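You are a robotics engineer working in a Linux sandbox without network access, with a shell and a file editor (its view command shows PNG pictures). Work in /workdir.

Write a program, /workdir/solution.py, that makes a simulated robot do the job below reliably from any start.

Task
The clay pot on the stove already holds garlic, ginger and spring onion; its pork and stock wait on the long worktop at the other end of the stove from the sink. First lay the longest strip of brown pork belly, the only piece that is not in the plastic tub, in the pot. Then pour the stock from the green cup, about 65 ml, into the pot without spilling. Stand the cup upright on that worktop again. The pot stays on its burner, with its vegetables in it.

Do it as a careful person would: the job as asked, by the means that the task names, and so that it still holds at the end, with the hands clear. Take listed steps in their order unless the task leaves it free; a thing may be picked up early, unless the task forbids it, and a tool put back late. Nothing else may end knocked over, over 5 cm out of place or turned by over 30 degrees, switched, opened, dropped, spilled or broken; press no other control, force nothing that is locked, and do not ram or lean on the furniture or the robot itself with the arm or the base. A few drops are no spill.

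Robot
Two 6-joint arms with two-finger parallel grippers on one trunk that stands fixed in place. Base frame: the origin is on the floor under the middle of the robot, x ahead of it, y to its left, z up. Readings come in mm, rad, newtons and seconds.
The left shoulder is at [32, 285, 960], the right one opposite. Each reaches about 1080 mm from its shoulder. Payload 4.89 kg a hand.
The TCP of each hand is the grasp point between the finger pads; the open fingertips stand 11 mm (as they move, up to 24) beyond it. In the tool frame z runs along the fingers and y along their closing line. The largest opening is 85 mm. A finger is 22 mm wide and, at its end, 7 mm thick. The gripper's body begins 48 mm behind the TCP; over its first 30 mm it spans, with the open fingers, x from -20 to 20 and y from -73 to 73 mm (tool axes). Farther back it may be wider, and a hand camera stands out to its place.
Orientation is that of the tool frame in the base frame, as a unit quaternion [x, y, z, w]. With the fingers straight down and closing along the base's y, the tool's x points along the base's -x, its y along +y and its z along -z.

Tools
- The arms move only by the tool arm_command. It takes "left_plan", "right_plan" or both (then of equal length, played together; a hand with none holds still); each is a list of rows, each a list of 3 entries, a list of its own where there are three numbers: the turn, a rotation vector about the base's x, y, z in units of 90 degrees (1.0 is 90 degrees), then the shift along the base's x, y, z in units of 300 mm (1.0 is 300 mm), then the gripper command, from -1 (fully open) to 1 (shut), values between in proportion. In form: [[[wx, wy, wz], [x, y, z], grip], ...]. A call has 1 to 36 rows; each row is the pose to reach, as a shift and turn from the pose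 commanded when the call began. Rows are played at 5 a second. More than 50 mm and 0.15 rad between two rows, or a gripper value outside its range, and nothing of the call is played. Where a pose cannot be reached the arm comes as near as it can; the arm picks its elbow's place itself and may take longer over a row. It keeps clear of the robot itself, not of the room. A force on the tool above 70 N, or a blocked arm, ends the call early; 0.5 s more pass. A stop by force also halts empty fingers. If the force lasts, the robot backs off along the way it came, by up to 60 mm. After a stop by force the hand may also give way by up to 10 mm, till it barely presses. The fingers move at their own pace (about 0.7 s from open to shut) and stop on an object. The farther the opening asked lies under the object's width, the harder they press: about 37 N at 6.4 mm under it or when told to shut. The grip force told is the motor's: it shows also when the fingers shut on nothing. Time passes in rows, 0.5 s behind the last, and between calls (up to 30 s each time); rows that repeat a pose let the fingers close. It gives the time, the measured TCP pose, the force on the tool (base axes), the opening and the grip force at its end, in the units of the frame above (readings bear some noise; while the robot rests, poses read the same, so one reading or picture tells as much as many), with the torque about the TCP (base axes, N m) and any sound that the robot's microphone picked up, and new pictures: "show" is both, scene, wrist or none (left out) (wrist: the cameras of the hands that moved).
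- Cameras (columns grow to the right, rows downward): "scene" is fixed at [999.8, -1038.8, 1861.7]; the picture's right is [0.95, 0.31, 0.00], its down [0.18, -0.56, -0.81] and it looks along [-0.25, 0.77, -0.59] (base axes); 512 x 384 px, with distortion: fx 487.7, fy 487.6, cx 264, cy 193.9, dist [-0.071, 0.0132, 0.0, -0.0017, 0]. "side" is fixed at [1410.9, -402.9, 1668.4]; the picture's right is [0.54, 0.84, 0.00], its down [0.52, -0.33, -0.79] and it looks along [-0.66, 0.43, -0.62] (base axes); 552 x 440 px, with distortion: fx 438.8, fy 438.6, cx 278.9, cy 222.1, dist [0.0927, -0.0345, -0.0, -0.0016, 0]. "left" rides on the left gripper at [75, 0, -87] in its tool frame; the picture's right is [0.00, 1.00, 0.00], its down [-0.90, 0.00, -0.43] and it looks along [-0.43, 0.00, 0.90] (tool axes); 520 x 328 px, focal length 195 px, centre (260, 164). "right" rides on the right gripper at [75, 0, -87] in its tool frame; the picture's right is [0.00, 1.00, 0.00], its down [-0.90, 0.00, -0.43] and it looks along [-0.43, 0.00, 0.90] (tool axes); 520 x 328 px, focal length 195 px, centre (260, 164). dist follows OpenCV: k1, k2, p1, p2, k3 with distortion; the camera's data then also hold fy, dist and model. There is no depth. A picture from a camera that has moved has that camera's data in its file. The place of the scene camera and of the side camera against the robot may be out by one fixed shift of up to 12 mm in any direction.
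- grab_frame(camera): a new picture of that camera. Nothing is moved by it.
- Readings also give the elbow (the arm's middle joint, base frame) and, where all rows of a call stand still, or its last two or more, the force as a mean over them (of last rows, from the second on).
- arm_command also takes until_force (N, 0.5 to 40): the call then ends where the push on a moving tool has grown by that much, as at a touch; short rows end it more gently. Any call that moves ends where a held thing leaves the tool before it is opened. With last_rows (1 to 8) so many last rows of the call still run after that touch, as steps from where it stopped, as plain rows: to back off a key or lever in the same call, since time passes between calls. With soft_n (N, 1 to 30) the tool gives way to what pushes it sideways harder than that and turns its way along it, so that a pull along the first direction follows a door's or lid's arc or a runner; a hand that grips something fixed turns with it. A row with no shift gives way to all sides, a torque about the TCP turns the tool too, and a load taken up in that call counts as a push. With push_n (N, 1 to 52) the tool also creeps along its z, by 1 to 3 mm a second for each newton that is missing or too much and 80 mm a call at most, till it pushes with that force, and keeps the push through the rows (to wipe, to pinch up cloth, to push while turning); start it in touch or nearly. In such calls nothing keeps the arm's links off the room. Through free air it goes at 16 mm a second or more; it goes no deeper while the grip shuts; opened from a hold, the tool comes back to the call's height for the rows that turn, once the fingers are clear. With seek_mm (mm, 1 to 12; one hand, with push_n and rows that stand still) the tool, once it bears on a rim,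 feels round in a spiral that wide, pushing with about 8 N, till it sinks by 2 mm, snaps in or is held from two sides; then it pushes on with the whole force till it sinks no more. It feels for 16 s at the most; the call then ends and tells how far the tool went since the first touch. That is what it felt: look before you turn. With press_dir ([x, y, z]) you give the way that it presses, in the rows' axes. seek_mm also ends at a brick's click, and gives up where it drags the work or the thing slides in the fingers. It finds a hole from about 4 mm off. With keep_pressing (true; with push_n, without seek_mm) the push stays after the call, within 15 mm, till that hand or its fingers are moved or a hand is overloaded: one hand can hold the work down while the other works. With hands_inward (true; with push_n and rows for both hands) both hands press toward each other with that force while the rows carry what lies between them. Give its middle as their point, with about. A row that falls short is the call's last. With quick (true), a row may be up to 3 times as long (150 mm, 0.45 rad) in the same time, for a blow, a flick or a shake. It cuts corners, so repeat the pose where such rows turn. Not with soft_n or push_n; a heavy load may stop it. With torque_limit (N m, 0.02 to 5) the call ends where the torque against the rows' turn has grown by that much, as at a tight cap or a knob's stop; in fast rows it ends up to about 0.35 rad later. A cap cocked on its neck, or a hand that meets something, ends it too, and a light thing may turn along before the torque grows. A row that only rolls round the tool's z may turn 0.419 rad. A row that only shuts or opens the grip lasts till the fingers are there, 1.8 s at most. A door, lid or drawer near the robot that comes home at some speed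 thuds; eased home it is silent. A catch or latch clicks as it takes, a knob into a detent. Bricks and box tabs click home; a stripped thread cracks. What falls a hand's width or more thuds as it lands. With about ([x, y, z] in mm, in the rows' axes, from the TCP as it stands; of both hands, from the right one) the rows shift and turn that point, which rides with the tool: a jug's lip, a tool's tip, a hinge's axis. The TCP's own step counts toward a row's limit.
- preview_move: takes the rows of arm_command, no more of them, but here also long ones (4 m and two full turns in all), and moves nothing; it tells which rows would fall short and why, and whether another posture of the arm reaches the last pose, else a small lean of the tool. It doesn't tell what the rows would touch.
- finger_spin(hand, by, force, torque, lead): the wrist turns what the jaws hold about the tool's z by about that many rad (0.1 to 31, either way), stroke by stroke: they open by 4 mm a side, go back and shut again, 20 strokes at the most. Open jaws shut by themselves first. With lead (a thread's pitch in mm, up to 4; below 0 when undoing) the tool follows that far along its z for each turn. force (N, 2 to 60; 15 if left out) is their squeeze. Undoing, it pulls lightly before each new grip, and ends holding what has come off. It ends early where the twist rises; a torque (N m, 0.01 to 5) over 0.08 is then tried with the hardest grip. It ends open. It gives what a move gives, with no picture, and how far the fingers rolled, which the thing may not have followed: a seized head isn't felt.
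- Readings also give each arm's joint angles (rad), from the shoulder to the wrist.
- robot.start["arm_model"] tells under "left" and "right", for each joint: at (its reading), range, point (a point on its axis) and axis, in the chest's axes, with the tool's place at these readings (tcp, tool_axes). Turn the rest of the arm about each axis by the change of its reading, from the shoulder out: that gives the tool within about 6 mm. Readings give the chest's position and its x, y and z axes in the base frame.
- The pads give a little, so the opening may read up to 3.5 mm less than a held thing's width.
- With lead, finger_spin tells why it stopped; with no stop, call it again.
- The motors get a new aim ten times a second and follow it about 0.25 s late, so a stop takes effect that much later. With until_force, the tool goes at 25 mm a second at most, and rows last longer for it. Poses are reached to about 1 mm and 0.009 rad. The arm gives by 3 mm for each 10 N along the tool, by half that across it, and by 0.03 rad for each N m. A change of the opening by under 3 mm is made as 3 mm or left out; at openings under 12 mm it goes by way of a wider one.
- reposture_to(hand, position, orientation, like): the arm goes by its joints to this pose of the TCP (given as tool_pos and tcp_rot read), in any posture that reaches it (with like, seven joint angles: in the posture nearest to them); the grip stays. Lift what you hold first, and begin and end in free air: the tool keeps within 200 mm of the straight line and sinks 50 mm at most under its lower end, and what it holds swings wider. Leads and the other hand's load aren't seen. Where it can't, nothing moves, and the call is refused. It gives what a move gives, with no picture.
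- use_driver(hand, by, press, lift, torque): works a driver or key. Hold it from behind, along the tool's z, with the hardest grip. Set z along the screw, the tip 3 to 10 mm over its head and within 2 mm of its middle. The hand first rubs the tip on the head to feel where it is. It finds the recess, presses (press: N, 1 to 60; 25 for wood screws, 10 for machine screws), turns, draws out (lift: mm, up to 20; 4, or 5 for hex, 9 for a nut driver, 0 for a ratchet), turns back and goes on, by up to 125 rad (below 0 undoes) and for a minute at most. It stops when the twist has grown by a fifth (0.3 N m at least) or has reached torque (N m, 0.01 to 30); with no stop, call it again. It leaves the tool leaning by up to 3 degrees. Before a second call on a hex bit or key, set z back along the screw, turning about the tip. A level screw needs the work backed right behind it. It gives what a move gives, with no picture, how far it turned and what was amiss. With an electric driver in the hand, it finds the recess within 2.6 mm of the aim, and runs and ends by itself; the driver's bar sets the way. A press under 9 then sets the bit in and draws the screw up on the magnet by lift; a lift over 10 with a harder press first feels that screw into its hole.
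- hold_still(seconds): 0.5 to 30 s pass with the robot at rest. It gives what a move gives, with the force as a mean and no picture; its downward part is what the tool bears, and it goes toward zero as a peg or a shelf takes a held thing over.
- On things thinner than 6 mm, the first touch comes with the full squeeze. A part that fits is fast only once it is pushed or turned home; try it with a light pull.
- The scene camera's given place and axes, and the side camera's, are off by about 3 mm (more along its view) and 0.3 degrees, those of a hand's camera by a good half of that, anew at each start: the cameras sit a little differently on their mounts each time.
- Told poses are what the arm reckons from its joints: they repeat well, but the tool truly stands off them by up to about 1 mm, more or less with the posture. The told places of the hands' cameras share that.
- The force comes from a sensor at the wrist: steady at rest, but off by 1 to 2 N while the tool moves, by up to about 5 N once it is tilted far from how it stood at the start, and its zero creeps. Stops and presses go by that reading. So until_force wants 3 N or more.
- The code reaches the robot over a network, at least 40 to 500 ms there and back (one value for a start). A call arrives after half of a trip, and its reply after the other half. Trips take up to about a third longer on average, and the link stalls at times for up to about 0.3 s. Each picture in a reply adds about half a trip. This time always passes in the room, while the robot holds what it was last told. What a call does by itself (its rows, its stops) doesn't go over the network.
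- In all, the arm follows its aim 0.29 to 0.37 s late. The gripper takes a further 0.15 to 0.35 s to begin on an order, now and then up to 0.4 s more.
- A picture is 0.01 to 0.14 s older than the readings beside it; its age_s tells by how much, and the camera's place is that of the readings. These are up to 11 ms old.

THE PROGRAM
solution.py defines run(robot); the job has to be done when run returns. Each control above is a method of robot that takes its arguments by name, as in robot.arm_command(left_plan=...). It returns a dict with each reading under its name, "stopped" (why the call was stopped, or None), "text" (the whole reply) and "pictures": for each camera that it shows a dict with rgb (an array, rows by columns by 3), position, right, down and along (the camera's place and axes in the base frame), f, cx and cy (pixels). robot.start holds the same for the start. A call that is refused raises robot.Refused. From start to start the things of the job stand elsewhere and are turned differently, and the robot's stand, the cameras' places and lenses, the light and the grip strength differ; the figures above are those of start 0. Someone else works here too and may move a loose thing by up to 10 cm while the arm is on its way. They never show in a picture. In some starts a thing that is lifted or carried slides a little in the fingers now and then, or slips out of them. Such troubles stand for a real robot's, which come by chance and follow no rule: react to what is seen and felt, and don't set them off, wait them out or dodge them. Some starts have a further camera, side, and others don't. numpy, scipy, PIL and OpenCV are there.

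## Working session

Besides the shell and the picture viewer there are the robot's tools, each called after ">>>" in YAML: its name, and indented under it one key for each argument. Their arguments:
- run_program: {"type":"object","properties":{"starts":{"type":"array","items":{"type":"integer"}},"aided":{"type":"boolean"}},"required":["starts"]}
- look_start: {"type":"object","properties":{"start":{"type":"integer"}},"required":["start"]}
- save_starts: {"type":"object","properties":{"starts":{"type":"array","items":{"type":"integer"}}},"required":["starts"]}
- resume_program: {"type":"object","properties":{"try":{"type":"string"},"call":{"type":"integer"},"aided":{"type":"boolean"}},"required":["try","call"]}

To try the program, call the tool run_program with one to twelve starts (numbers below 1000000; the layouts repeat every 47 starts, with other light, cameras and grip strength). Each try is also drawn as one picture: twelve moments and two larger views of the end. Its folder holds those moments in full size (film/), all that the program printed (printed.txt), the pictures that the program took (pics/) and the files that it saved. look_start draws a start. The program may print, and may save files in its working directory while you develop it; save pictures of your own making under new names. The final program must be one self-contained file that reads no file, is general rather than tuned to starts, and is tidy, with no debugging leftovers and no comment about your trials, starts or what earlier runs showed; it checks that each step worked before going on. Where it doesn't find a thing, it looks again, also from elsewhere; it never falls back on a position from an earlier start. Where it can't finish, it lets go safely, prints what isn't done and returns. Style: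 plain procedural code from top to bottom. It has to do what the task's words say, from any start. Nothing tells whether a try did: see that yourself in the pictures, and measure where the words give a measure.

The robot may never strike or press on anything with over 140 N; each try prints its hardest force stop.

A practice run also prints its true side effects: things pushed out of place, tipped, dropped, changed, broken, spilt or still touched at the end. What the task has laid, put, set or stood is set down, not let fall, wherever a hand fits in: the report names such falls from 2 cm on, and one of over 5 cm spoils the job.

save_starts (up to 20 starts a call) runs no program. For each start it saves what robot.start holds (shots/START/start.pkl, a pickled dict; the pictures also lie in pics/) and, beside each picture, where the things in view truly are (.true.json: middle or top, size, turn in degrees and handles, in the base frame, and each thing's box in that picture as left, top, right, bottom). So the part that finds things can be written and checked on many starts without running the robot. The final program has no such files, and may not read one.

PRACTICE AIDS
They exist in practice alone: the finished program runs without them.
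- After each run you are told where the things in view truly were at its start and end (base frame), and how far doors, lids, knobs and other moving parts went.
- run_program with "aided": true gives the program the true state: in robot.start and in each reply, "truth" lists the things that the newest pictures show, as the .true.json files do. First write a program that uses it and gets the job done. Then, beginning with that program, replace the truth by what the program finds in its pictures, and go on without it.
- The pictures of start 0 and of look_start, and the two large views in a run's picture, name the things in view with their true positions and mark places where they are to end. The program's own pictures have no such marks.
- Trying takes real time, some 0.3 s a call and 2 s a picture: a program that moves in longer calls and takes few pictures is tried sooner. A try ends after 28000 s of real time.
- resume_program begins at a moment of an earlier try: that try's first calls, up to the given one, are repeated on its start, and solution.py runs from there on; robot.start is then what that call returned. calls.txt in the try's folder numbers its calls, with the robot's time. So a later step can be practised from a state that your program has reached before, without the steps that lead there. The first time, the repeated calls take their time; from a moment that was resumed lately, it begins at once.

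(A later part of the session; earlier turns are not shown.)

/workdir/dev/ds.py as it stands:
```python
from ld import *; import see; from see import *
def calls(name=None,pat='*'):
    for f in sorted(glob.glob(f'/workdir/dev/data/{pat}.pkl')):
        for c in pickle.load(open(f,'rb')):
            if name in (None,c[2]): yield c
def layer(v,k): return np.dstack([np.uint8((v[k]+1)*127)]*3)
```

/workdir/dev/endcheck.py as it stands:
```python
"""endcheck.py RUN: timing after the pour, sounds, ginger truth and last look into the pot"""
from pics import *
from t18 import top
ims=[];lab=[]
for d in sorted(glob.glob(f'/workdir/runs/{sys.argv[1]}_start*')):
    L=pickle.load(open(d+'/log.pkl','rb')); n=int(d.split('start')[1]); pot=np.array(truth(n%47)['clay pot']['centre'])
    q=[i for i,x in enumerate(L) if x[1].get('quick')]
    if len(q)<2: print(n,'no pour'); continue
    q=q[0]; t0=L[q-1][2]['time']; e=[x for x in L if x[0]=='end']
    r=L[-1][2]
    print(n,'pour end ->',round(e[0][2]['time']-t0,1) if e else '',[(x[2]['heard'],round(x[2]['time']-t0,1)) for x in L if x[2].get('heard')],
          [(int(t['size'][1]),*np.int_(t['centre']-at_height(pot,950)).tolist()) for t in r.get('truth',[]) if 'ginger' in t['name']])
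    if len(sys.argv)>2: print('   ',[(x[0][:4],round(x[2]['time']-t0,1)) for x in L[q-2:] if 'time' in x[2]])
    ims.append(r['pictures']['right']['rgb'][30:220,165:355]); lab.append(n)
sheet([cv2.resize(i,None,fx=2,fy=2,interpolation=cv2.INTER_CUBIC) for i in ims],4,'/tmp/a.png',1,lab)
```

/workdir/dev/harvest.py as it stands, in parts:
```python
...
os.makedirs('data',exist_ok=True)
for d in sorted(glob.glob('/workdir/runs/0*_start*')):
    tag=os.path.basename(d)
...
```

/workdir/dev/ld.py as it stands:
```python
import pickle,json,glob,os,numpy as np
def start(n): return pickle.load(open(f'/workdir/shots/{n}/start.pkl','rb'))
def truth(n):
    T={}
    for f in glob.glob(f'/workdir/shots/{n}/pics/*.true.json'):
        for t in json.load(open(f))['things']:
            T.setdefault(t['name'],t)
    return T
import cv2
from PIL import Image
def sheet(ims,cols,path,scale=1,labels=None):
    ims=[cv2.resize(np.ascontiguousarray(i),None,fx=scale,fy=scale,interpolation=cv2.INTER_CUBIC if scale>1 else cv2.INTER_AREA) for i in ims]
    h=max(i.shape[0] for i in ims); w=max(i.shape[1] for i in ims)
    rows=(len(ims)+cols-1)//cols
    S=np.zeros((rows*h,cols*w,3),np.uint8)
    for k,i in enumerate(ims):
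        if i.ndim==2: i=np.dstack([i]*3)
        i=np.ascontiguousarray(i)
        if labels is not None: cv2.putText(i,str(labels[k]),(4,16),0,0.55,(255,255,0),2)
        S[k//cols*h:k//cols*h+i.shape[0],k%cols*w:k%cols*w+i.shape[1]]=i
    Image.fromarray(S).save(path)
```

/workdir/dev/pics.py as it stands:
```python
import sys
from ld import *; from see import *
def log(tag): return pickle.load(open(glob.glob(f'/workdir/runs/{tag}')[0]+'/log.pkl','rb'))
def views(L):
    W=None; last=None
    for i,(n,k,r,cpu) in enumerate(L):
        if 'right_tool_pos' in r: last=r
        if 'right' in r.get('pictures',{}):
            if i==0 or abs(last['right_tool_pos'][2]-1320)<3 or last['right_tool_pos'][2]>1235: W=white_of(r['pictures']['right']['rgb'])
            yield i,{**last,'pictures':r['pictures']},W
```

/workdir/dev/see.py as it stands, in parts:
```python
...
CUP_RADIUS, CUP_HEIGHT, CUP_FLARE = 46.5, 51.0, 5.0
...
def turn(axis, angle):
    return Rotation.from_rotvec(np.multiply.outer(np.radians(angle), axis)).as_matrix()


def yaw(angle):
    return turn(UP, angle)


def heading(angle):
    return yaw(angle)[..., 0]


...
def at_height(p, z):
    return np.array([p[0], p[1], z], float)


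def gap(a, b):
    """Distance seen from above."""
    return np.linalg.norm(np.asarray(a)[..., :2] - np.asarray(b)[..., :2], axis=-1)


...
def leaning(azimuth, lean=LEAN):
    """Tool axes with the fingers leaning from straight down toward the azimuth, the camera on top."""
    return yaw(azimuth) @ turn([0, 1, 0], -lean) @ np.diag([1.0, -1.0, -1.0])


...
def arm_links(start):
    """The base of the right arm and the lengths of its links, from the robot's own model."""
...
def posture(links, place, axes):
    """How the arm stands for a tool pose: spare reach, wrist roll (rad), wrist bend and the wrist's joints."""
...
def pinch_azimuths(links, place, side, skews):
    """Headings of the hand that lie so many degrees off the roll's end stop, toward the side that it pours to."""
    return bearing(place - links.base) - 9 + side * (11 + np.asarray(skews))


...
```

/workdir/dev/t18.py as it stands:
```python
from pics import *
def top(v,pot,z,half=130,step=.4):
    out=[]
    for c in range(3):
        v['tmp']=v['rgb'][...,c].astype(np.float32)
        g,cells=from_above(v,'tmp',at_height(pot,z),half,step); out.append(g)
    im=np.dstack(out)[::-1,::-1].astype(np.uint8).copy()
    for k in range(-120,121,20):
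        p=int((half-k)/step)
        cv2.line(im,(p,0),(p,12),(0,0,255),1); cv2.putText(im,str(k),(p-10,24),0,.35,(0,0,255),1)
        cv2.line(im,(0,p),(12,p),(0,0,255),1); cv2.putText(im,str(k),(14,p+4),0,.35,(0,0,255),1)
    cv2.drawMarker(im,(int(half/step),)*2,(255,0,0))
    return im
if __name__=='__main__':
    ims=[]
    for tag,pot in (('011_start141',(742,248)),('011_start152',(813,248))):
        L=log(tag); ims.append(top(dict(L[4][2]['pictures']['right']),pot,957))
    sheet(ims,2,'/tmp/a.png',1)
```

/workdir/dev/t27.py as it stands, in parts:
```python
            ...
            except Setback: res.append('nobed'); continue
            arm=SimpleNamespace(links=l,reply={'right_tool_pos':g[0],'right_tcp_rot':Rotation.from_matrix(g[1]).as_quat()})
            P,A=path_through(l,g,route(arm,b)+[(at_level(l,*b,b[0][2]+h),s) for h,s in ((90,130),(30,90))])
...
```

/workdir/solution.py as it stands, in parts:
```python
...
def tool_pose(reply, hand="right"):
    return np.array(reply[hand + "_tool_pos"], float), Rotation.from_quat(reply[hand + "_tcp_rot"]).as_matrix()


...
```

>>> run_program:
  starts: [189,190,191,194,197,203,205,207,209,216,221,225]

```text
start 189: the program ran to its end; ended at 74 s after 38 calls; force stops 0; side effects: none; picture: runs/024_start189/film.png
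truly, at the start (base frame, mm): long pork belly strip middle [821.0, -167.0, 934.0], turned -153.0 degrees; clay pot middle [813.0, 318.0, 993.0], turned -135.0 degrees; green cup middle [1044.0, -136.0, 935.0], turned 127.0 degrees; worktop top [686.0, -629.0, 910.0], turned -135.0 degrees; lid middle [574.0, -628.0, 1093.0], turned -135.0 degrees; soy sauce bottle middle [574.0, -628.0, 1004.0], turned -135.0 degrees; short pork belly piece middle [468.0, -542.0, 933.0], turned -135.0 degrees; red pork belly strip middle [418.0, -463.0, 936.0], turned -134.0 degrees; plastic tub middle [474.0, -474.0, 938.0], turned -135.0 degrees; thick pork belly piece middle [523.0, -489.0, 938.0], turned -135.0 degrees; pork belly cube middle [474.0, -406.0, 935.0], turned -130.0 degrees; narrow pork belly strip middle [529.0, -416.0, 935.0], turned -43.0 degrees; kitchen scale tare button middle [388.0, -805.0, 929.0], slid to -0.0 (shut 0.0, open 2.0); dial middle [622.0, -721.0, 958.0], turned to 0.0 degrees (shut 0.0, open 355.0); kitchen scale middle [488.0, -827.0, 919.0], turned -135.0 degrees; kitchen timer middle [622.0, -721.0, 927.0], turned -125.0 degrees
truly, at the end (base frame, mm): long pork belly strip middle [800.0, 306.0, 980.0], turned -36.0 degrees; clay pot middle [812.0, 317.0, 993.0], turned -135.0 degrees; green cup middle [1044.0, -136.0, 935.0], turned 127.0 degrees; worktop top [686.0, -629.0, 910.0], turned -135.0 degrees; pork belly cube middle [474.0, -406.0, 935.0], turned -130.0 degrees; narrow pork belly strip middle [529.0, -416.0, 935.0], turned -43.0 degrees; medium burner cap middle [478.0, 651.0, 918.0], turned -135.0 degrees; lid middle [574.0, -628.0, 1093.0], turned -135.0 degrees; red pork belly strip middle [418.0, -463.0, 936.0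], turned -134.0 degrees; plastic tub middle [474.0, -474.0, 938.0], turned -135.0 degrees; thick pork belly piece middle [523.0, -489.0, 938.0], turned -135.0 degrees; front left burner knob middle [330.0, 537.0, 866.0], turned to 0.0 degrees (shut 0.0, open 270.0)
truly, parts that move: kitchen scale tare button slides from 0 (shut) to 2 (open) mm: -0 at the start, -0 to -0 on the way, -0 at the end; dial turns from 0 (shut) to 355 (open) degrees: 0 at the start, 0 to 0 on the way, 0 at the end; front left burner knob turns from 0 (shut) to 270 (open) degrees: 0 at the start, 0 to 0 on the way, 0 at the end
Setback: there is no way to take hold
Setback: there is no way to take hold
Setback: there is no way to take hold
Setback: there is no way to take hold
Setback: there is no way to take hold
Not done: pour the stock into the pot; stand the cup on the worktop

start 190: the program ran to its end; ended at 111 s after 51 calls; force stops 0; side effects: none; picture: runs/024_start190/film.png
truly, at the start (base frame, mm): long pork belly strip middle [660.0, -260.0, 934.0], turned 91.0 degrees; clay pot middle [742.0, 248.0, 993.0], turned -135.0 degrees; green cup middle [973.0, -207.0, 935.0], turned 127.0 degrees; worktop top [615.0, -700.0, 910.0], turned -135.0 degrees; ginger slice middle [670.0, 301.0, 963.0], turned -146.0 degrees; garlic clove middle [672.0, 256.0, 954.0], turned 156.0 degrees; spring onion piece middle [684.0, 288.0, 959.0], turned 50.0 degrees; ginger slice middle [685.0, 234.0, 952.0], turned -135.0 degrees; spring onion piece middle [698.0, 287.0, 953.0], turned -86.0 degrees; spring onion piece middle [706.0, 236.0, 956.0], turned 106.0 degrees; spring onion piece middle [700.0, 216.0, 955.0], turned -62.0 degrees; spring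 onion piece middle [700.0, 201.0, 954.0], turned -68.0 degrees; spring onion piece middle [709.0, 274.0, 952.0], turned 100.0 degrees; spring onion piece middle [717.0, 281.0, 952.0], turned 97.0 degrees; spring onion piece middle [728.0, 268.0, 956.0], turned 91.0 degrees; spring onion piece middle [734.0, 255.0, 952.0], turned 77.0 degrees
truly, at the end (base frame, mm): long pork belly strip middle [737.0, 247.0, 981.0], turned 143.0 degrees; clay pot middle [742.0, 248.0, 993.0], turned -135.0 degrees; green cup middle [785.0, -115.0, 935.0], turned 128.0 degrees; worktop top [615.0, -700.0, 910.0], turned -135.0 degrees; ginger slice middle [688.0, 214.0, 962.0], turned -143.0 degrees; spring onion piece middle [702.0, 230.0, 962.0], turned 133.0 degrees; spring onion piece middle [716.0, 178.0, 953.0], turned -171.0 degrees; spring onion piece middle [730.0, 187.0, 954.0], turned -4.0 degrees; garlic clove middle [660.0, 257.0, 955.0], turned 179.0 degrees; spring onion piece middle [724.0, 257.0, 955.0], turned 91.0 degrees; spring onion piece middle [747.0, 225.0, 953.0], turned 59.0 degrees; spring onion piece middle [683.0, 288.0, 959.0], turned 52.0 degrees; spring onion piece middle [731.0, 261.0, 953.0], turned 94.0 degrees; ginger slice middle [669.0, 301.0, 963.0], turned -146.0 degrees; spring onion piece middle [696.0, 286.0, 953.0], turned -90.0 degrees; spring onion piece middle [707.0, 287.0, 955.0], turned 88.0 degrees
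truly, parts that move: front left burner knob turns from 0 (shut) to 270 (open) degrees: 0 at the start, 0 to 0 on the way, 0 at the end; rear left burner knob turns from 0 (shut) to 270 (open) degrees: 0 at the start, 0 to 0 on the way, 0 at the end; cutlery drawer slides from 0 (shut) to 420 (open) mm: 0 at the start, 0 to 0 on the way, 0 at the end
Setback: the thing is no longer where it was seen
Done.

start 191: the program ran to its end; ended at 101 s after 45 calls; force stops 0; side effects: none; picture: runs/024_start191/film.png
truly, at the start (base frame, mm): long pork belly strip middle [722.0, -248.0, 934.0], turned -41.0 degrees; clay pot middle [778.0, 283.0, 993.0], turned -135.0 degrees; green cup middle [1008.0, -171.0, 935.0], turned 127.0 degrees; worktop top [651.0, -665.0, 910.0], turned -135.0 degrees
truly, at the end (base frame, mm): long pork belly strip middle [774.0, 285.0, 980.0], turned -36.0 degrees; clay pot middle [778.0, 283.0, 993.0], turned -135.0 degrees; green cup middle [814.0, -84.0, 935.0], turned 142.0 degrees; ginger slice middle [715.0, 243.0, 957.0], turned -24.0 degrees; spring onion piece middle [733.0, 239.0, 953.0], turned -46.0 degrees; spring onion piece middle [746.0, 248.0, 955.0], turned 113.0 degrees; garlic clove middle [728.0, 270.0, 952.0], turned 99.0 degrees; ginger slice middle [784.0, 209.0, 956.0], turned 60.0 degrees; spring onion piece middle [724.0, 299.0, 956.0], turned 77.0 degrees; spring onion piece middle [761.0, 277.0, 953.0], turned 84.0 degrees; spring onion piece middle [783.0, 256.0, 953.0], turned 64.0 degrees; spring onion piece middle [750.0, 299.0, 954.0], turned 92.0 degrees; ginger slice middle [704.0, 322.0, 958.0], turned -160.0 degrees; spring onion piece middle [799.0, 218.0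, 953.0], turned -124.0 degrees; spring onion piece middle [773.0, 289.0, 952.0], turned 84.0 degrees; spring onion piece middle [739.0, 319.0, 954.0], turned -104.0 degrees
truly, parts that move: front left burner knob turns from 0 (shut) to 270 (open) degrees: 0 at the start, 0 to 0 on the way, 0 at the end; cutlery drawer slides from 0 (shut) to 420 (open) mm: 0 at the start, 0 to 0 on the way, 0 at the end
Done.

start 194: the program ran to its end; ended at 196 s after 80 calls; force stops 0; side effects: none; picture: runs/024_start194/film.png
truly, at the start (base frame, mm): long pork belly strip middle [781.0, -126.0, 934.0], turned 78.0 degrees; clay pot middle [778.0, 283.0, 993.0], turned -135.0 degrees; green cup middle [1008.0, -171.0, 935.0], turned 127.0 degrees; worktop top [651.0, -665.0, 910.0], turned -135.0 degrees
truly, at the end (base frame, mm): long pork belly strip middle [768.0, 284.0, 980.0], turned 141.0 degrees; clay pot middle [778.0, 283.0, 993.0], turned -135.0 degrees; green cup middle [723.0, -183.0, 935.0], turned 125.0 degrees; worktop top [651.0, -665.0, 910.0], turned -135.0 degrees; spring onion piece middle [723.0, 221.0, 954.0], turned 139.0 degrees; ginger slice middle [754.0, 251.0, 963.0], turned 4.0 degrees; spring onion piece middle [730.0, 238.0, 954.0], turned -23.0 degrees; ginger slice middle [804.0, 217.0, 970.0], turned 137.0 degrees; garlic clove middle [699.0, 297.0, 955.0], turned 117.0 degrees; spring onion piece middle [785.0, 239.0, 954.0], turned -135.0 degrees; spring onion piece middle [737.0, 290.0, 953.0], turned -96.0 degrees; spring onion piece middle [720.0, 301.0, 953.0], turned 66.0 degrees; spring onion piece middle [750.0, 294.0, 953.0], turned 98.0 degrees; ginger slice middle [702.0, 326.0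, 960.0], turned -140.0 degrees; spring onion piece middle [784.0, 260.0, 953.0], turned 59.0 degrees; spring onion piece middle [780.0, 288.0, 952.0], turned 68.0 degrees
Setback: the load slipped out of the fingers
Setback: the cup has slid too far in the fingers to pour with
Done.

start 197: the program ran to its end; ended at 110 s after 40 calls; force stops 0; side effects: none; picture: runs/024_start197/film.png
truly, at the start (base frame, mm): long pork belly strip middle [695.0, -244.0, 934.0], turned -45.0 degrees; clay pot middle [778.0, 283.0, 993.0], turned -135.0 degrees; green cup middle [1008.0, -171.0, 935.0], turned 127.0 degrees; worktop top [651.0, -665.0, 910.0], turned -135.0 degrees; ginger slice middle [706.0, 336.0, 963.0], turned -146.0 degrees; garlic clove middle [707.0, 291.0, 954.0], turned 156.0 degrees; spring onion piece middle [719.0, 323.0, 959.0], turned 50.0 degrees; ginger slice middle [721.0, 269.0, 952.0], turned -135.0 degrees; oven dial middle [474.0, 322.0, 866.0], turned to 0.0 degrees (shut 0.0, open 270.0); spring onion piece middle [735.0, 251.0, 955.0], turned -62.0 degrees; spring onion piece middle [733.0, 322.0, 953.0], turned -86.0 degrees; spring onion piece middle [741.0, 271.0, 956.0], turned 106.0 degrees; spring onion piece middle [736.0, 236.0, 954.0], turned -68.0 degrees; rear right burner knob middle [571.0, 225.0, 866.0], turned to 0.0 degrees (shut 0.0, open 270.0); spring onion piece middle [744.0, 309.0, 952.0], turned 100.0 degrees; spring onion piece middle [752.0, 316.0, 952.0], turned 97.0 degrees
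truly, at the end (base frame, mm): long pork belly strip middle [767.0, 287.0, 981.0], turned -39.0 degrees; clay pot middle [778.0, 283.0, 993.0], turned -135.0 degrees; green cup middle [769.0, -127.0, 935.0], turned 140.0 degrees; worktop top [651.0, -665.0, 910.0], turned -135.0 degrees; spring onion piece middle [724.0, 229.0, 954.0], turned 135.0 degrees; spring onion piece middle [725.0, 240.0, 955.0], turned -46.0 degrees; ginger slice middle [712.0, 281.0, 964.0], turned 133.0 degrees; spring onion piece middle [731.0, 257.0, 954.0], turned -72.0 degrees; ginger slice middle [771.0, 205.0, 956.0], turned -87.0 degrees; spring onion piece middle [754.0, 277.0, 953.0], turned 85.0 degrees; spring onion piece middle [742.0, 290.0, 955.0], turned 94.0 degrees; garlic clove middle [717.0, 301.0, 953.0], turned -135.0 degrees; spring onion piece middle [782.0, 259.0, 953.0], turned 64.0 degrees; spring onion piece middle [766.0, 287.0, 952.0], turned 89.0 degrees; spring onion piece middle [717.0, 322.0, 958.0], turned 58.0 degrees; ginger slice middle [705.0, 337.0, 963.0], turned -146.0 degrees
truly, parts that move: oven dial turns from 0 (shut) to 270 (open) degrees: 0 at the start, 0 to 0 on the way, 0 at the end; rear right burner knob turns from 0 (shut) to 270 (open) degrees: 0 at the start, 0 to 0 on the way, 0 at the end; front left burner knob turns from 0 (shut) to 270 (open) degrees: 0 at the start, 0 to 0 on the way, 0 at the end; rear left burner knob turns from 0 (shut) to 270 (open) degrees: 0 at the start, 0 to 0 on the way, 0 at the end
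Done.

start 203: the program ran to its end; ended at 99 s after 40 calls; force stops 0; side effects: none; picture: runs/024_start203/film.png
truly, at the start (base frame, mm): long pork belly strip middle [772.0, -113.0, 934.0], turned -122.0 degrees; clay pot middle [813.0, 248.0, 993.0], turned -135.0 degrees; green cup middle [1044.0, -207.0, 935.0], turned 127.0 degrees; worktop top [686.0, -700.0, 910.0], turned -135.0 degrees
truly, at the end (base frame, mm): long pork belly strip middle [814.0, 245.0, 980.0], turned -42.0 degrees; clay pot middle [813.0, 248.0, 993.0], turned -135.0 degrees; green cup middle [860.0, -112.0, 935.0], turned 133.0 degrees; ginger slice middle [748.0, 216.0, 958.0], turned -104.0 degrees; spring onion piece middle [747.0, 216.0, 953.0], turned -58.0 degrees; spring onion piece middle [790.0, 178.0, 954.0], turned -19.0 degrees; spring onion piece middle [790.0, 192.0, 953.0], turned 150.0 degrees; garlic clove middle [751.0, 256.0, 962.0], turned 157.0 degrees; spring onion piece middle [743.0, 262.0, 956.0], turned 61.0 degrees; spring onion piece middle [788.0, 243.0, 953.0], turned 85.0 degrees; ginger slice middle [826.0, 186.0, 955.0], turned -132.0 degrees; spring onion piece middle [767.0, 259.0, 953.0], turned 77.0 degrees; spring onion piece middle [817.0, 223.0, 953.0], turned 58.0 degrees; spring onion piece middle [800.0, 251.0, 952.0], turned 88.0 degrees; ginger slice middle [736.0, 290.0, 961.0], turned -138.0 degrees; spring onion piece middle [780.0, 279.0, 952.0], turned 76.0 degrees
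truly, parts that move: front right burner knob turns from 0 (shut) to 270 (open) degrees: 180 at the start, 180 to 180 on the way, 180 at the end
Done.

start 205: the program ran to its end; ended at 113 s after 40 calls; force stops 0; side effects: none; picture: runs/024_start205/film.png
truly, at the start (base frame, mm): long pork belly strip middle [614.0, -237.0, 934.0], turned 169.0 degrees; clay pot middle [778.0, 283.0, 993.0], turned -135.0 degrees; green cup middle [1008.0, -171.0, 935.0], turned 127.0 degrees; worktop top [651.0, -665.0, 910.0], turned -135.0 degrees
truly, at the end (base frame, mm): long pork belly strip middle [776.0, 286.0, 980.0], turned 140.0 degrees; clay pot middle [778.0, 283.0, 993.0], turned -135.0 degrees; green cup middle [814.0, -82.0, 935.0], turned 139.0 degrees; spring onion piece middle [716.0, 236.0, 955.0], turned -55.0 degrees; ginger slice middle [717.0, 270.0, 961.0], turned 162.0 degrees; spring onion piece middle [736.0, 224.0, 953.0], turned -50.0 degrees; spring onion piece middle [751.0, 228.0, 954.0], turned 144.0 degrees; ginger slice middle [805.0, 224.0, 970.0], turned -9.0 degrees; garlic clove middle [709.0, 297.0, 954.0], turned -122.0 degrees; spring onion piece middle [740.0, 289.0, 953.0], turned 97.0 degrees; spring onion piece middle [756.0, 285.0, 953.0], turned 84.0 degrees; spring onion piece middle [709.0, 315.0, 957.0], turned 57.0 degrees; spring onion piece middle [784.0, 259.0, 953.0], turned 57.0 degrees; ginger slice middle [699.0, 335.0, 965.0], turned -138.0 degrees; spring onion piece middle [768.0, 291.0, 952.0], turned 89.0 degrees; spring onion piece middle [727.0, 317.0, 953.0], turned -103.0 degrees
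truly, parts that move: front left burner knob turns from 0 (shut) to 270 (open) degrees: 0 at the start, 0 to 0 on the way, 0 at the end; cutlery drawer slides from 0 (shut) to 420 (open) mm: 0 at the start, 0 to 0 on the way, 0 at the end
Done.

start 207: the program ran to its end; ended at 100 s after 39 calls; force stops 0; side effects: none; picture: runs/024_start207/film.png
truly, at the start (base frame, mm): long pork belly strip middle [772.0, -100.0, 934.0], turned -93.0 degrees; clay pot middle [813.0, 318.0, 993.0], turned -135.0 degrees; green cup middle [1044.0, -136.0, 935.0], turned 127.0 degrees; worktop top [686.0, -629.0, 910.0], turned -135.0 degrees; oven dial middle [510.0, 357.0, 866.0], turned to 0.0 degrees (shut 0.0, open 270.0)
truly, at the end (base frame, mm): long pork belly strip middle [799.0, 306.0, 980.0], turned -39.0 degrees; clay pot middle [813.0, 317.0, 993.0], turned -135.0 degrees; green cup middle [849.0, -52.0, 935.0], turned 138.0 degrees; worktop top [686.0, -629.0, 910.0], turned -135.0 degrees; ginger slice middle [752.0, 282.0, 960.0], turned -4.0 degrees; spring onion piece middle [785.0, 242.0, 954.0], turned -18.0 degrees; spring onion piece middle [806.0, 256.0, 952.0], turned -3.0 degrees; garlic clove middle [736.0, 322.0, 954.0], turned -153.0 degrees; spring onion piece middle [772.0, 306.0, 954.0], turned 100.0 degrees; spring onion piece middle [782.0, 312.0, 952.0], turned 103.0 degrees; spring onion piece middle [817.0, 293.0, 953.0], turned 60.0 degrees; spring onion piece middle [746.0, 354.0, 957.0], turned 49.0 degrees; spring onion piece middle [786.0, 333.0, 953.0], turned 105.0 degrees; spring onion piece middle [810.0, 325.0, 952.0], turned 77.0 degrees; ginger slice middle [738.0, 376.0, 965.0],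 turned -146.0 degrees; spring onion piece middle [765.0, 357.0, 954.0], turned -116.0 degrees
truly, parts that move: oven dial turns from 0 (shut) to 270 (open) degrees: 0 at the start, 0 to 0 on the way, 0 at the end; front left burner knob turns from 0 (shut) to 270 (open) degrees: 0 at the start, 0 to 0 on the way, 0 at the end; rear left burner knob turns from 0 (shut) to 270 (open) degrees: 0 at the start, 0 to 0 on the way, 0 at the end
Done.

start 209: the program ran to its end; ended at 105 s after 45 calls; force stops 0; side effects: ginger slice on the floor; ginger slice was pushed out of place; picture: runs/024_start209/film.png
truly, at the start (base frame, mm): long pork belly strip middle [678.0, -279.0, 934.0], turned -103.0 degrees; clay pot middle [813.0, 248.0, 993.0], turned -135.0 degrees; green cup middle [1044.0, -207.0, 935.0], turned 127.0 degrees; worktop top [686.0, -700.0, 910.0], turned -135.0 degrees
truly, at the end (base frame, mm): long pork belly strip middle [813.0, 247.0, 980.0], turned -40.0 degrees; clay pot middle [813.0, 248.0, 993.0], turned -135.0 degrees; green cup middle [853.0, -116.0, 935.0], turned 132.0 degrees; ginger slice middle [763.0, 193.0, 958.0], turned -121.0 degrees; spring onion piece middle [755.0, 198.0, 953.0], turned -45.0 degrees; spring onion piece middle [769.0, 205.0, 953.0], turned -60.0 degrees; spring onion piece middle [796.0, 192.0, 957.0], turned 123.0 degrees; garlic clove middle [753.0, 251.0, 953.0], turned 97.0 degrees; spring onion piece middle [746.0, 270.0, 957.0], turned 65.0 degrees; spring onion piece middle [795.0, 246.0, 953.0], turned 88.0 degrees; ginger slice middle [831.0, 184.0, 955.0], turned -99.0 degrees; spring onion piece middle [774.0, 265.0, 952.0], turned 87.0 degrees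; ginger slice middle [734.0, 292.0, 962.0], turned -134.0 degrees; spring onion piece middle [820.0, 222.0, 953.0], turned 69.0 degrees; spring onion piece middle [806.0, 250.0, 952.0], turned 88.0 degrees; spring onion piece middle [766.0, 295.0, 954.0], turned -113.0 degrees
truly, parts that move: cutlery drawer slides from 0 (shut) to 420 (open) mm: 0 at the start, 0 to 0 on the way, 0 at the end
Done.

start 216: the program ran to its end; ended at 103 s after 42 calls; force stops 0; side effects: none; picture: runs/024_start216/film.png
truly, at the start (base frame, mm): long pork belly strip middle [772.0, -125.0, 934.0], turned 22.0 degrees; clay pot middle [813.0, 318.0, 993.0], turned -135.0 degrees; green cup middle [1044.0, -136.0, 935.0], turned 127.0 degrees; worktop top [686.0, -629.0, 910.0], turned -135.0 degrees
truly, at the end (base frame, mm): long pork belly strip middle [796.0, 300.0, 980.0], turned 148.0 degrees; clay pot middle [813.0, 318.0, 993.0], turned -135.0 degrees; green cup middle [850.0, -47.0, 935.0], turned 137.0 degrees; worktop top [686.0, -629.0, 910.0], turned -135.0 degrees; ginger slice middle [753.0, 293.0, 962.0], turned -33.0 degrees; spring onion piece middle [788.0, 235.0, 958.0], turned 100.0 degrees; spring onion piece middle [782.0, 262.0, 953.0], turned -20.0 degrees; spring onion piece middle [773.0, 290.0, 954.0], turned 133.0 degrees; garlic clove middle [748.0, 328.0, 954.0], turned 163.0 degrees; spring onion piece middle [813.0, 294.0, 953.0], turned 78.0 degrees; spring onion piece middle [768.0, 344.0, 956.0], turned 104.0 degrees; spring onion piece middle [803.0, 318.0, 952.0], turned 79.0 degrees; ginger slice middle [748.0, 359.0, 956.0], turned -163.0 degrees; ginger slice middle [849.0, 262.0, 954.0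], turned -125.0 degrees; spring onion piece middle [777.0, 357.0, 958.0], turned -80.0 degrees; spring onion piece middle [783.0, 355.0, 953.0], turned 103.0 degrees
Setback: there is no way to take hold
Done.

start 221: the program ran to its end; ended at 127 s after 48 calls; force stops 0; side effects: none; picture: runs/024_start221/film.png
truly, at the start (base frame, mm): long pork belly strip middle [624.0, -317.0, 934.0], turned 4.0 degrees; clay pot middle [778.0, 283.0, 993.0], turned -135.0 degrees; green cup middle [1008.0, -171.0, 935.0], turned 127.0 degrees; worktop top [651.0, -665.0, 910.0], turned -135.0 degrees
truly, at the end (base frame, mm): long pork belly strip middle [770.0, 279.0, 979.0], turned 147.0 degrees; clay pot middle [778.0, 283.0, 993.0], turned -135.0 degrees; green cup middle [820.0, -76.0, 935.0], turned 135.0 degrees; worktop top [651.0, -665.0, 910.0], turned -135.0 degrees; spring onion piece middle [745.0, 224.0, 955.0], turned -36.0 degrees; spring onion piece middle [757.0, 247.0, 958.0], turned 148.0 degrees; ginger slice middle [707.0, 266.0, 953.0], turned 55.0 degrees; spring onion piece middle [756.0, 228.0, 953.0], turned -42.0 degrees; garlic clove middle [711.0, 288.0, 956.0], turned -15.0 degrees; spring onion piece middle [784.0, 259.0, 953.0], turned 60.0 degrees; spring onion piece middle [764.0, 290.0, 952.0], turned 74.0 degrees; spring onion piece middle [714.0, 320.0, 954.0], turned 45.0 degrees; spring onion piece middle [775.0, 286.0, 952.0], turned 76.0 degrees; spring onion piece middle [749.0, 306.0, 952.0], turned 70.0 degrees; spring onion piece middle [740.0, 310.0, 952.0], turned -112.0 degrees; ginger slice middle [701.0, 341.0, 966.0], turned -142.0 degrees
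truly, parts that move: cutlery drawer slides from 0 (shut) to 420 (open) mm: 0 at the start, 0 to 0 on the way, 0 at the end
Done.

start 225: the program ran to its end; ended at 106 s after 46 calls; force stops 0; side effects: spring onion on the floor; spring onion was pushed out of place; picture: runs/024_start225/film.png
truly, at the start (base frame, mm): long pork belly strip middle [743.0, -298.0, 934.0], turned -95.0 degrees; clay pot middle [813.0, 248.0, 993.0], turned -135.0 degrees; green cup middle [1044.0, -207.0, 935.0], turned 127.0 degrees; worktop top [686.0, -700.0, 910.0], turned -135.0 degrees
truly, at the end (base frame, mm): long pork belly strip middle [813.0, 250.0, 980.0], turned -43.0 degrees; clay pot middle [813.0, 248.0, 993.0], turned -135.0 degrees; green cup middle [851.0, -116.0, 935.0], turned 131.0 degrees; spring onion piece middle [782.0, 193.0, 954.0], turned 145.0 degrees; spring onion piece middle [765.0, 227.0, 955.0], turned 127.0 degrees; ginger slice middle [745.0, 225.0, 953.0], turned 42.0 degrees; garlic clove middle [753.0, 261.0, 953.0], turned -75.0 degrees; spring onion piece middle [798.0, 251.0, 953.0], turned 76.0 degrees; spring onion piece middle [817.0, 225.0, 953.0], turned 58.0 degrees; spring onion piece middle [782.0, 269.0, 953.0], turned 87.0 degrees; spring onion piece middle [753.0, 292.0, 959.0], turned 61.0 degrees; spring onion piece middle [809.0, 254.0, 952.0], turned 76.0 degrees; ginger slice middle [739.0, 304.0, 964.0], turned -143.0 degrees; ginger slice middle [838.0, 197.0, 953.0], turned -22.0 degrees; spring onion piece middle [765.0, 287.0, 953.0], turned -92.0 degrees; spring onion piece middle [792.0, 285.0, 953.0], turned 84.0 degrees
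truly, parts that move: front left burner knob turns from 0 (shut) to 270 (open) degrees: 0 at the start, 0 to 0 on the way, 0 at the end; cutlery drawer slides from 0 (shut) to 420 (open) mm: 0 at the start, 0 to 0 on the way, 0 at the end
Done.
```

```bash
cd /workdir/dev; python endcheck.py 024; python - <<'EOF'
from pics import *
for t in ('024_start209','024_start225'):
    L=log(t)
    for i,(n,k,r,cpu) in enumerate(L):
        if 'right_tool_pos' in r and i>14: print(i,n[:4],round(r['time'],1),np.int_(r['right_tool_pos']),r['right_grip_width'],r.get('heard') or '',end=' | ')
    print()
EOF
```

```text
189 no pour
190 pour end -> 8.5 [] []
191 pour end -> 9.2 [] []
194 pour end -> 11.9 [] []
197 pour end -> 10.8 [] []
203 pour end -> 10.6 [] []
205 pour end -> 10.5 [('thud', 4.4)] []
207 pour end -> 10.0 [] []
209 pour end -> 10.3 [('thud, thud', 5.9)] []
216 pour end -> 9.5 [] []
221 pour end -> 11.5 [] []
225 pour end -> 10.2 [('thud', 10.2)] []
16 arm_ 30.8 [ 643 -348  998] 75.2  | 17 arm_ 34.2 [ 644 -348  943] 75.2  | 19 arm_ 37.2 [ 644 -348  943] 38.9  | 20 arm_ 44.2 [ 761  204 1139] 38.9  | 22 arm_ 47.2 [ 793  231 1031] 38.9  | 23 arm_ 51.7 [ 796  235 1000] 38.9  | 24 arm_ 54.9 [ 749  180 1137] 58.1  | 25 arm_ 59.2 [ 701  150 1170] 84.8  | 27 arm_ 63.7 [ 506 -274 1319] 84.8  | 29 arm_ 68.0 [ 939 -298 1120] 25.7  | 31 arm_ 70.5 [1014 -272 1017] 25.7  | 33 arm_ 72.7 [1025 -269 1006] 25.7  | 34 arm_ 76.1 [1056 -257  962] 25.7  | 36 arm_ 78.3 [1056 -257  963] 7.6  | 37 arm_ 84.7 [ 848  160 1139] 6.9  | 39 arm_ 91.3 [ 780  236 1167] 6.9  | 40 arm_ 95.5 [ 865 -169  981] 6.3  | 41 arm_ 97.2 [ 865 -170  972] 6.3 thud, thud | 42 arm_ 98.4 [ 865 -170  972] 6.3  | 43 arm_ 101.6 [ 799 -217 1102] 24.8  | 46 arm_ 104.4 [ 733  173 1139] 85.1  | 
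16 arm_ 31.1 [ 694 -376  998] 75.2  | 17 arm_ 34.5 [ 693 -377  943] 75.2  | 19 arm_ 37.3 [ 693 -376  943] 39.0  | 20 arm_ 44.3 [ 759  206 1139] 39.7  | 22 arm_ 47.2 [ 792  234 1032] 39.7  | 23 arm_ 51.0 [ 794  236 1007] 39.7  | 24 arm_ 52.6 [ 794  236 1007] 39.7  | 25 arm_ 55.8 [ 747  182 1143] 58.9  | 26 arm_ 60.0 [ 699  151 1169] 84.8  | 28 arm_ 64.6 [ 506 -274 1320] 84.8  | 30 arm_ 68.8 [ 937 -297 1119] 26.2  | 32 arm_ 71.4 [1015 -271 1018] 26.2  | 34 arm_ 73.6 [1024 -268 1005] 26.2  | 35 arm_ 77.0 [1056 -256  962] 26.2  | 37 arm_ 79.2 [1056 -256  963] 7.7  | 38 arm_ 85.8 [ 847  163 1139] 6.7  | 40 arm_ 92.4 [ 778  238 1167] 6.7  | 41 arm_ 96.6 [ 866 -170  980] 6.4  | 42 arm_ 98.3 [ 866 -169  973] 6.4  | 43 arm_ 99.4 [ 866 -169  972] 6.4  | 44 arm_ 102.6 [ 801 -217 1102] 25.9 thud | 47 arm_ 105.6 [ 732  175 1140] 85.1  | 
```

View /tmp/a.png

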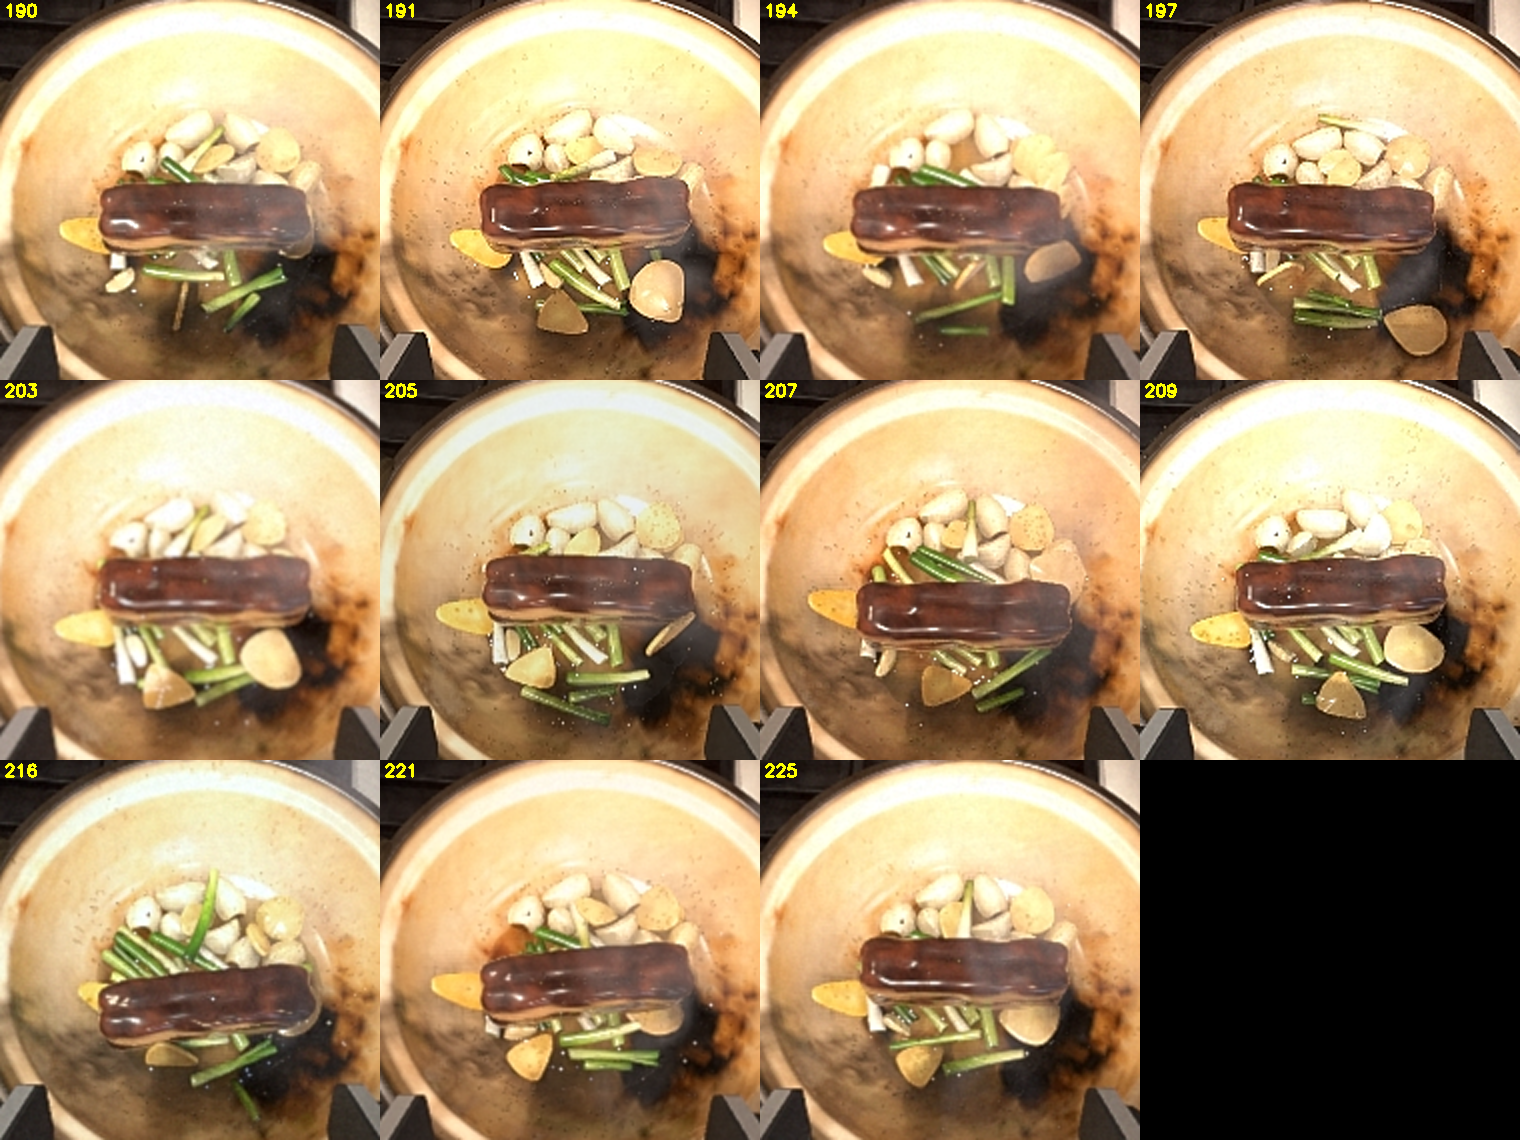

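```bash
cd /workdir/dev; ls x_* t1[5-9].py; for r in 015 016 017 018; do ls ../runs/${r}_start141 | tr '\n' ' '; echo; sed -n '/^def run/,$p' ../runs/${r}_start141/solution.py | tail -14; done; python - <<'EOF'
from pics import *
for d in sorted(glob.glob('/workdir/runs/0*_start*')):
    if not os.path.exists(d+'/log.pkl'): continue
    L=pickle.load(open(d+'/log.pkl','rb'))
    try:
        t0=[x[2]['time'] for x in L if 'right_tcp_rot' in x[2] and x[2]['right_grip_width']<12 and abs(tool_pose(x[2])[1][2,1])>.9]
    except Exception as e: continue
    h=[(x[2]['heard'],round(x[2]['time']-t0[0],1)) for x in L if t0 and x[2].get('heard') and x[2]['time']>t0[0]-3]
    if t0: print(d[-12:].split('/')[-1].replace('start',''),round(max(x[2].get('time',0) for x in L)-t0[0]),h or '',end='; ')
EOF
```

```text
t15.py
t16.py
t17.py
t18.py
t19.py
x_bed.py
x_paths.py
calls.txt film film.png ims.pkl pics printed.txt solution.py 
    axes = leaning(-70)
    place = pot + [-110, 250, 250]
    robot.reposture_to(hand='left', position=place.tolist(), orientation=Rotation.from_matrix(axes).as_quat().tolist())
    here, now = tool_pose(L[34][2])
    rows = L[36][1]['right_plan']
    P = np.array([here + 300*np.array(x[1]) for x in rows]); A = np.array([Rotation.from_rotvec(np.array(x[0])*np.pi/2).as_matrix() @ now for x in rows])
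    ims=[robot.grab_frame(camera='left')['pictures']['left']['rgb']]
    for a,b in ((0,12),(12,16),(16,19),(19,22),(22,25),(25,28),(28,32),(32,36)):
        play(arm,P[a:b],A[a:b])
        g=robot.grab_frame(camera='left'); ims.append(g['pictures']['left']['rgb'])
        print(b, arm.reply['right_wrist_force'], arm.reply['text'][-200:] if 'sound' in arm.reply['text'] else '', [(t['name'][:4],t['centre'],t['tilt']) for t in g['truth'] if any(w in t['name'] for w in ('ginger','long','clay pot'))])
    for _ in range(3):
        robot.hold_still(seconds=2); ims.append(robot.grab_frame(camera='left')['pictures']['left']['rgb'])
    pickle.dump(ims,open('ims.pkl','wb'))
calls.txt film film.png ims.pkl pics printed.txt solution.py 
    L = pickle.load(open('/workdir/runs/011_start141/log.pkl','rb'))
    r = robot.hold_still(seconds=0.5)
    arm = SimpleNamespace(robot=robot, reply=r, opening=0.0, load=None)
    pot = np.array([742.,248, 1000])
    axes = yaw(-70) @ turn([0, 1, 0], -25) @ np.diag([1.0, -1.0, -1.0])
    place = pot + [-60, 150, 230]
    robot.reposture_to(hand='left', position=(place+[-50,100,20]).tolist(), orientation=Rotation.from_matrix(axes).as_quat().tolist())
    robot.arm_command(**L[36][1]); robot.hold_still(seconds=1.0); robot.arm_command(**L[38][1])
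    ims=[]
    for k in range(24):
        g=robot.hold_still(seconds=0.8); t0=g['time']
        g=robot.grab_frame(camera='left'); ims.append(g['pictures']['left']['rgb'])
        print(round(t0,1), [(*np.int_(t['centre']).tolist(),t['tilt']) for t in g['truth'] if any(w in t['name'] for w in ('ginger','long'))])
    pickle.dump(ims,open('ims.pkl','wb'))
calls.txt film film.png pics printed.txt solution.py 
    r = robot.hold_still(seconds=0.7)
    pot = np.array([742.,248, 1000])
    axes = yaw(-70) @ turn([0, 1, 0], -25) @ np.diag([1.0, -1.0, -1.0])
    place = pot + [-60, 150, 230]
    robot.reposture_to(hand='left', position=(place+[-50,100,20]).tolist(), orientation=Rotation.from_matrix(axes).as_quat().tolist())
    print(robot.arm_command(**L[36][1]).get('heard')); robot.hold_still(seconds=1.0); print(robot.arm_command(**L[38][1]).get('heard'))
    r=robot.arm_command(right_plan=[[[0,0,0],[-k*.06,-k*.13,0],1] for k in range(1,9)])
    robot.reposture_to(hand='left', position=(pot+[-90,0,150]).tolist(), orientation=Rotation.from_matrix(leaning(0)@turn([0,1,0],-15)).as_quat().tolist())
    ims=[]; t=time.time()
    for k in range(12):
        g=robot.hold_still(seconds=25); t0=g['time']; h=g.get('heard')
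        g=robot.grab_frame(camera='left'); ims.append(g['pictures']['left']['rgb'])
        print(round(t0,1),h,int(time.time()-t), [(t['size'][1],*np.int_(t['centre']-pot).tolist()) for t in g['truth'] if any(w in t['name'] for w in ('ginger',))])
    pickle.dump(ims,open('ims.pkl','wb'))
calls.txt film film.png ims.pkl pics printed.txt solution.py 
def run(robot):
    out=[]
    pot = np.array([742.,248, 1000])
    axes = yaw(0) @ turn([0, 1, 0], -25) @ np.diag([1.0, -1.0, -1.0])
    r=robot.hold_still(seconds=0.5)
    arm = SimpleNamespace(robot=robot, reply=r, opening=85.0, load=None)
    here,now=tool_pose(r,'left'); goal=pot+[-35,-10,95]
    s=np.linspace(0,1,7)[1:]
    play(arm,here+np.outer(s,goal-here),Rotation.from_rotvec(np.outer(s,Rotation.from_matrix(axes@now.T).as_rotvec())).as_matrix()@now,'left')
    try:
        for k in range(120):
            g=robot.grab_frame(camera='left'); out.append(g)
    finally:
        pickle.dump(out,open('ims.pkl','wb'))
009_3 25 ; 010_101 25 ; 010_107 24 [('thud', 6.6)]; 010_114 23 ; 010_119 25 ; 010_130 22 [('thud', 20.4)]; 010_135 23 ; 010_138 26 ; 010_95 22 ; 011_141 23 [('thud', 0.0)]; 011_143 23 ; 011_146 22 ; 011_149 22 [('thud', 0.0)]; 011_152 23 ; 011_155 22 ; 011_160 23 ; 011_169 25 [('thud, thud', 12.7)]; 011_172 24 ; 011_181 24 [('thud', 18.9)]; 011_186 25 ; 020_10 13 ; 020_141 12 ; 020_151 15 ; 020_152 12 ; 020_27 13 ; 020_8 13 [('thud', 12.7)]; 021_141 12 ; 021_152 12 ; 021_5 13 ; 021_8 14 ; 022_14 12 ; 022_31 13 ; 022_36 13 ; 022_4 12 ; 022_40 13 ; 022_41 14 ; 023_12 9 ; 023_13 10 ; 024_190 11 ; 024_191 12 ; 024_194 16 ; 024_197 14 ; 024_203 14 ; 024_205 14 [('thud', 4.4)]; 024_207 13 ; 024_209 13 [('thud, thud', 5.9)]; 024_216 12 ; 024_221 15 ; 024_225 13 [('thud', 10.2)]; 
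```

```bash
cd /workdir/dev && python harvest.py; python - <<'EOF' 2>&1 | sed 's/np.float64//g'
from t20 import *
import see
l=arm_links(start(0))
for c in calls('find_cup','024_start189'):
    T=truth(1)['green cup']; rim=at_height(np.array(T['centre'])-12*heading(T['yaw']),961)
    print(c[1],np.round(c[5][0]-rim,1),c[5][1],round(gap(c[5][0],l.base)),int(c[3][0]['right_tool_pos'][2]))
print(round(gap(rim,l.base)))
for lean in (38,42,46,50):
    def pp(rim,cup_axes,side):
        axes = turn([1, 0, 0], side * CUP_FLARE) @ leaning(0,lean)
        return rim + cup_axes @ (np.array([9.0, -42.0 * side, -17.0]) - 24 * axes[:, 2]), cup_axes @ axes
    print(lean,[[int(posture(l,*pp(rim,yaw(a),s)).spare) for a in pinch_azimuths(l,rim,s,(-4,0,4,8,12,16,24))] for s in (1,-1)], [round(posture(l,*pp(rim,yaw(a),1)).roll,2) for a in pinch_azimuths(l,rim,1,(-4,0,4))])
import collections
print(collections.Counter((int(gap(np.array(truth(n)['green cup']['centre']),l.base)),int(truth(n)['green cup']['yaw'])) for n in range(47)))
for c in calls('fit_cup'): pass
ims=[c[3][0]['pictures']['right']['rgb'] for c in calls('find_cup','024_start216')]
sheet(ims[:4],2,'/tmp/a.png',1.2)
EOF
```

```text
25 [11.9  5.5  0. ] 130 1041 1319
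28 [11.7  6.3  0. ] 132 1041 1320
31 [11.9  6.2  0. ] 132 1042 1319
34 [12.2  6.   0. ] 130 1042 1319
37 [12.   5.7  0. ] 130 1042 1319
1028
38 [[22, 18, 13, 7, 1, -5, -21], [-5, -12, -21, -29, -38, -47, -67]] [(3.05), (2.98), (2.92)]
42 [[35, 31, 26, 20, 13, 6, -9], [6, -1, -9, -18, -28, -37, -58]] [(3.06), (3.0), (2.93)]
46 [[46, 42, 37, 31, 25, 17, 1], [16, 8, 0, -9, -18, -28, -49]] [(3.07), (3.01), (2.95)]
50 [[55, 51, 46, 41, 34, 27, 10], [25, 17, 8, -1, -11, -21, -43]] [(3.09), (3.03), (2.97)]
Counter({(980, 127): 19, (937, 127): 8, (1024, 127): 8, (1006, 127): 4, (964, 127): 3, (792, 51): 1, (789, -177): 1, (833, 136): 1, (834, 80): 1, (834, -35): 1})
```

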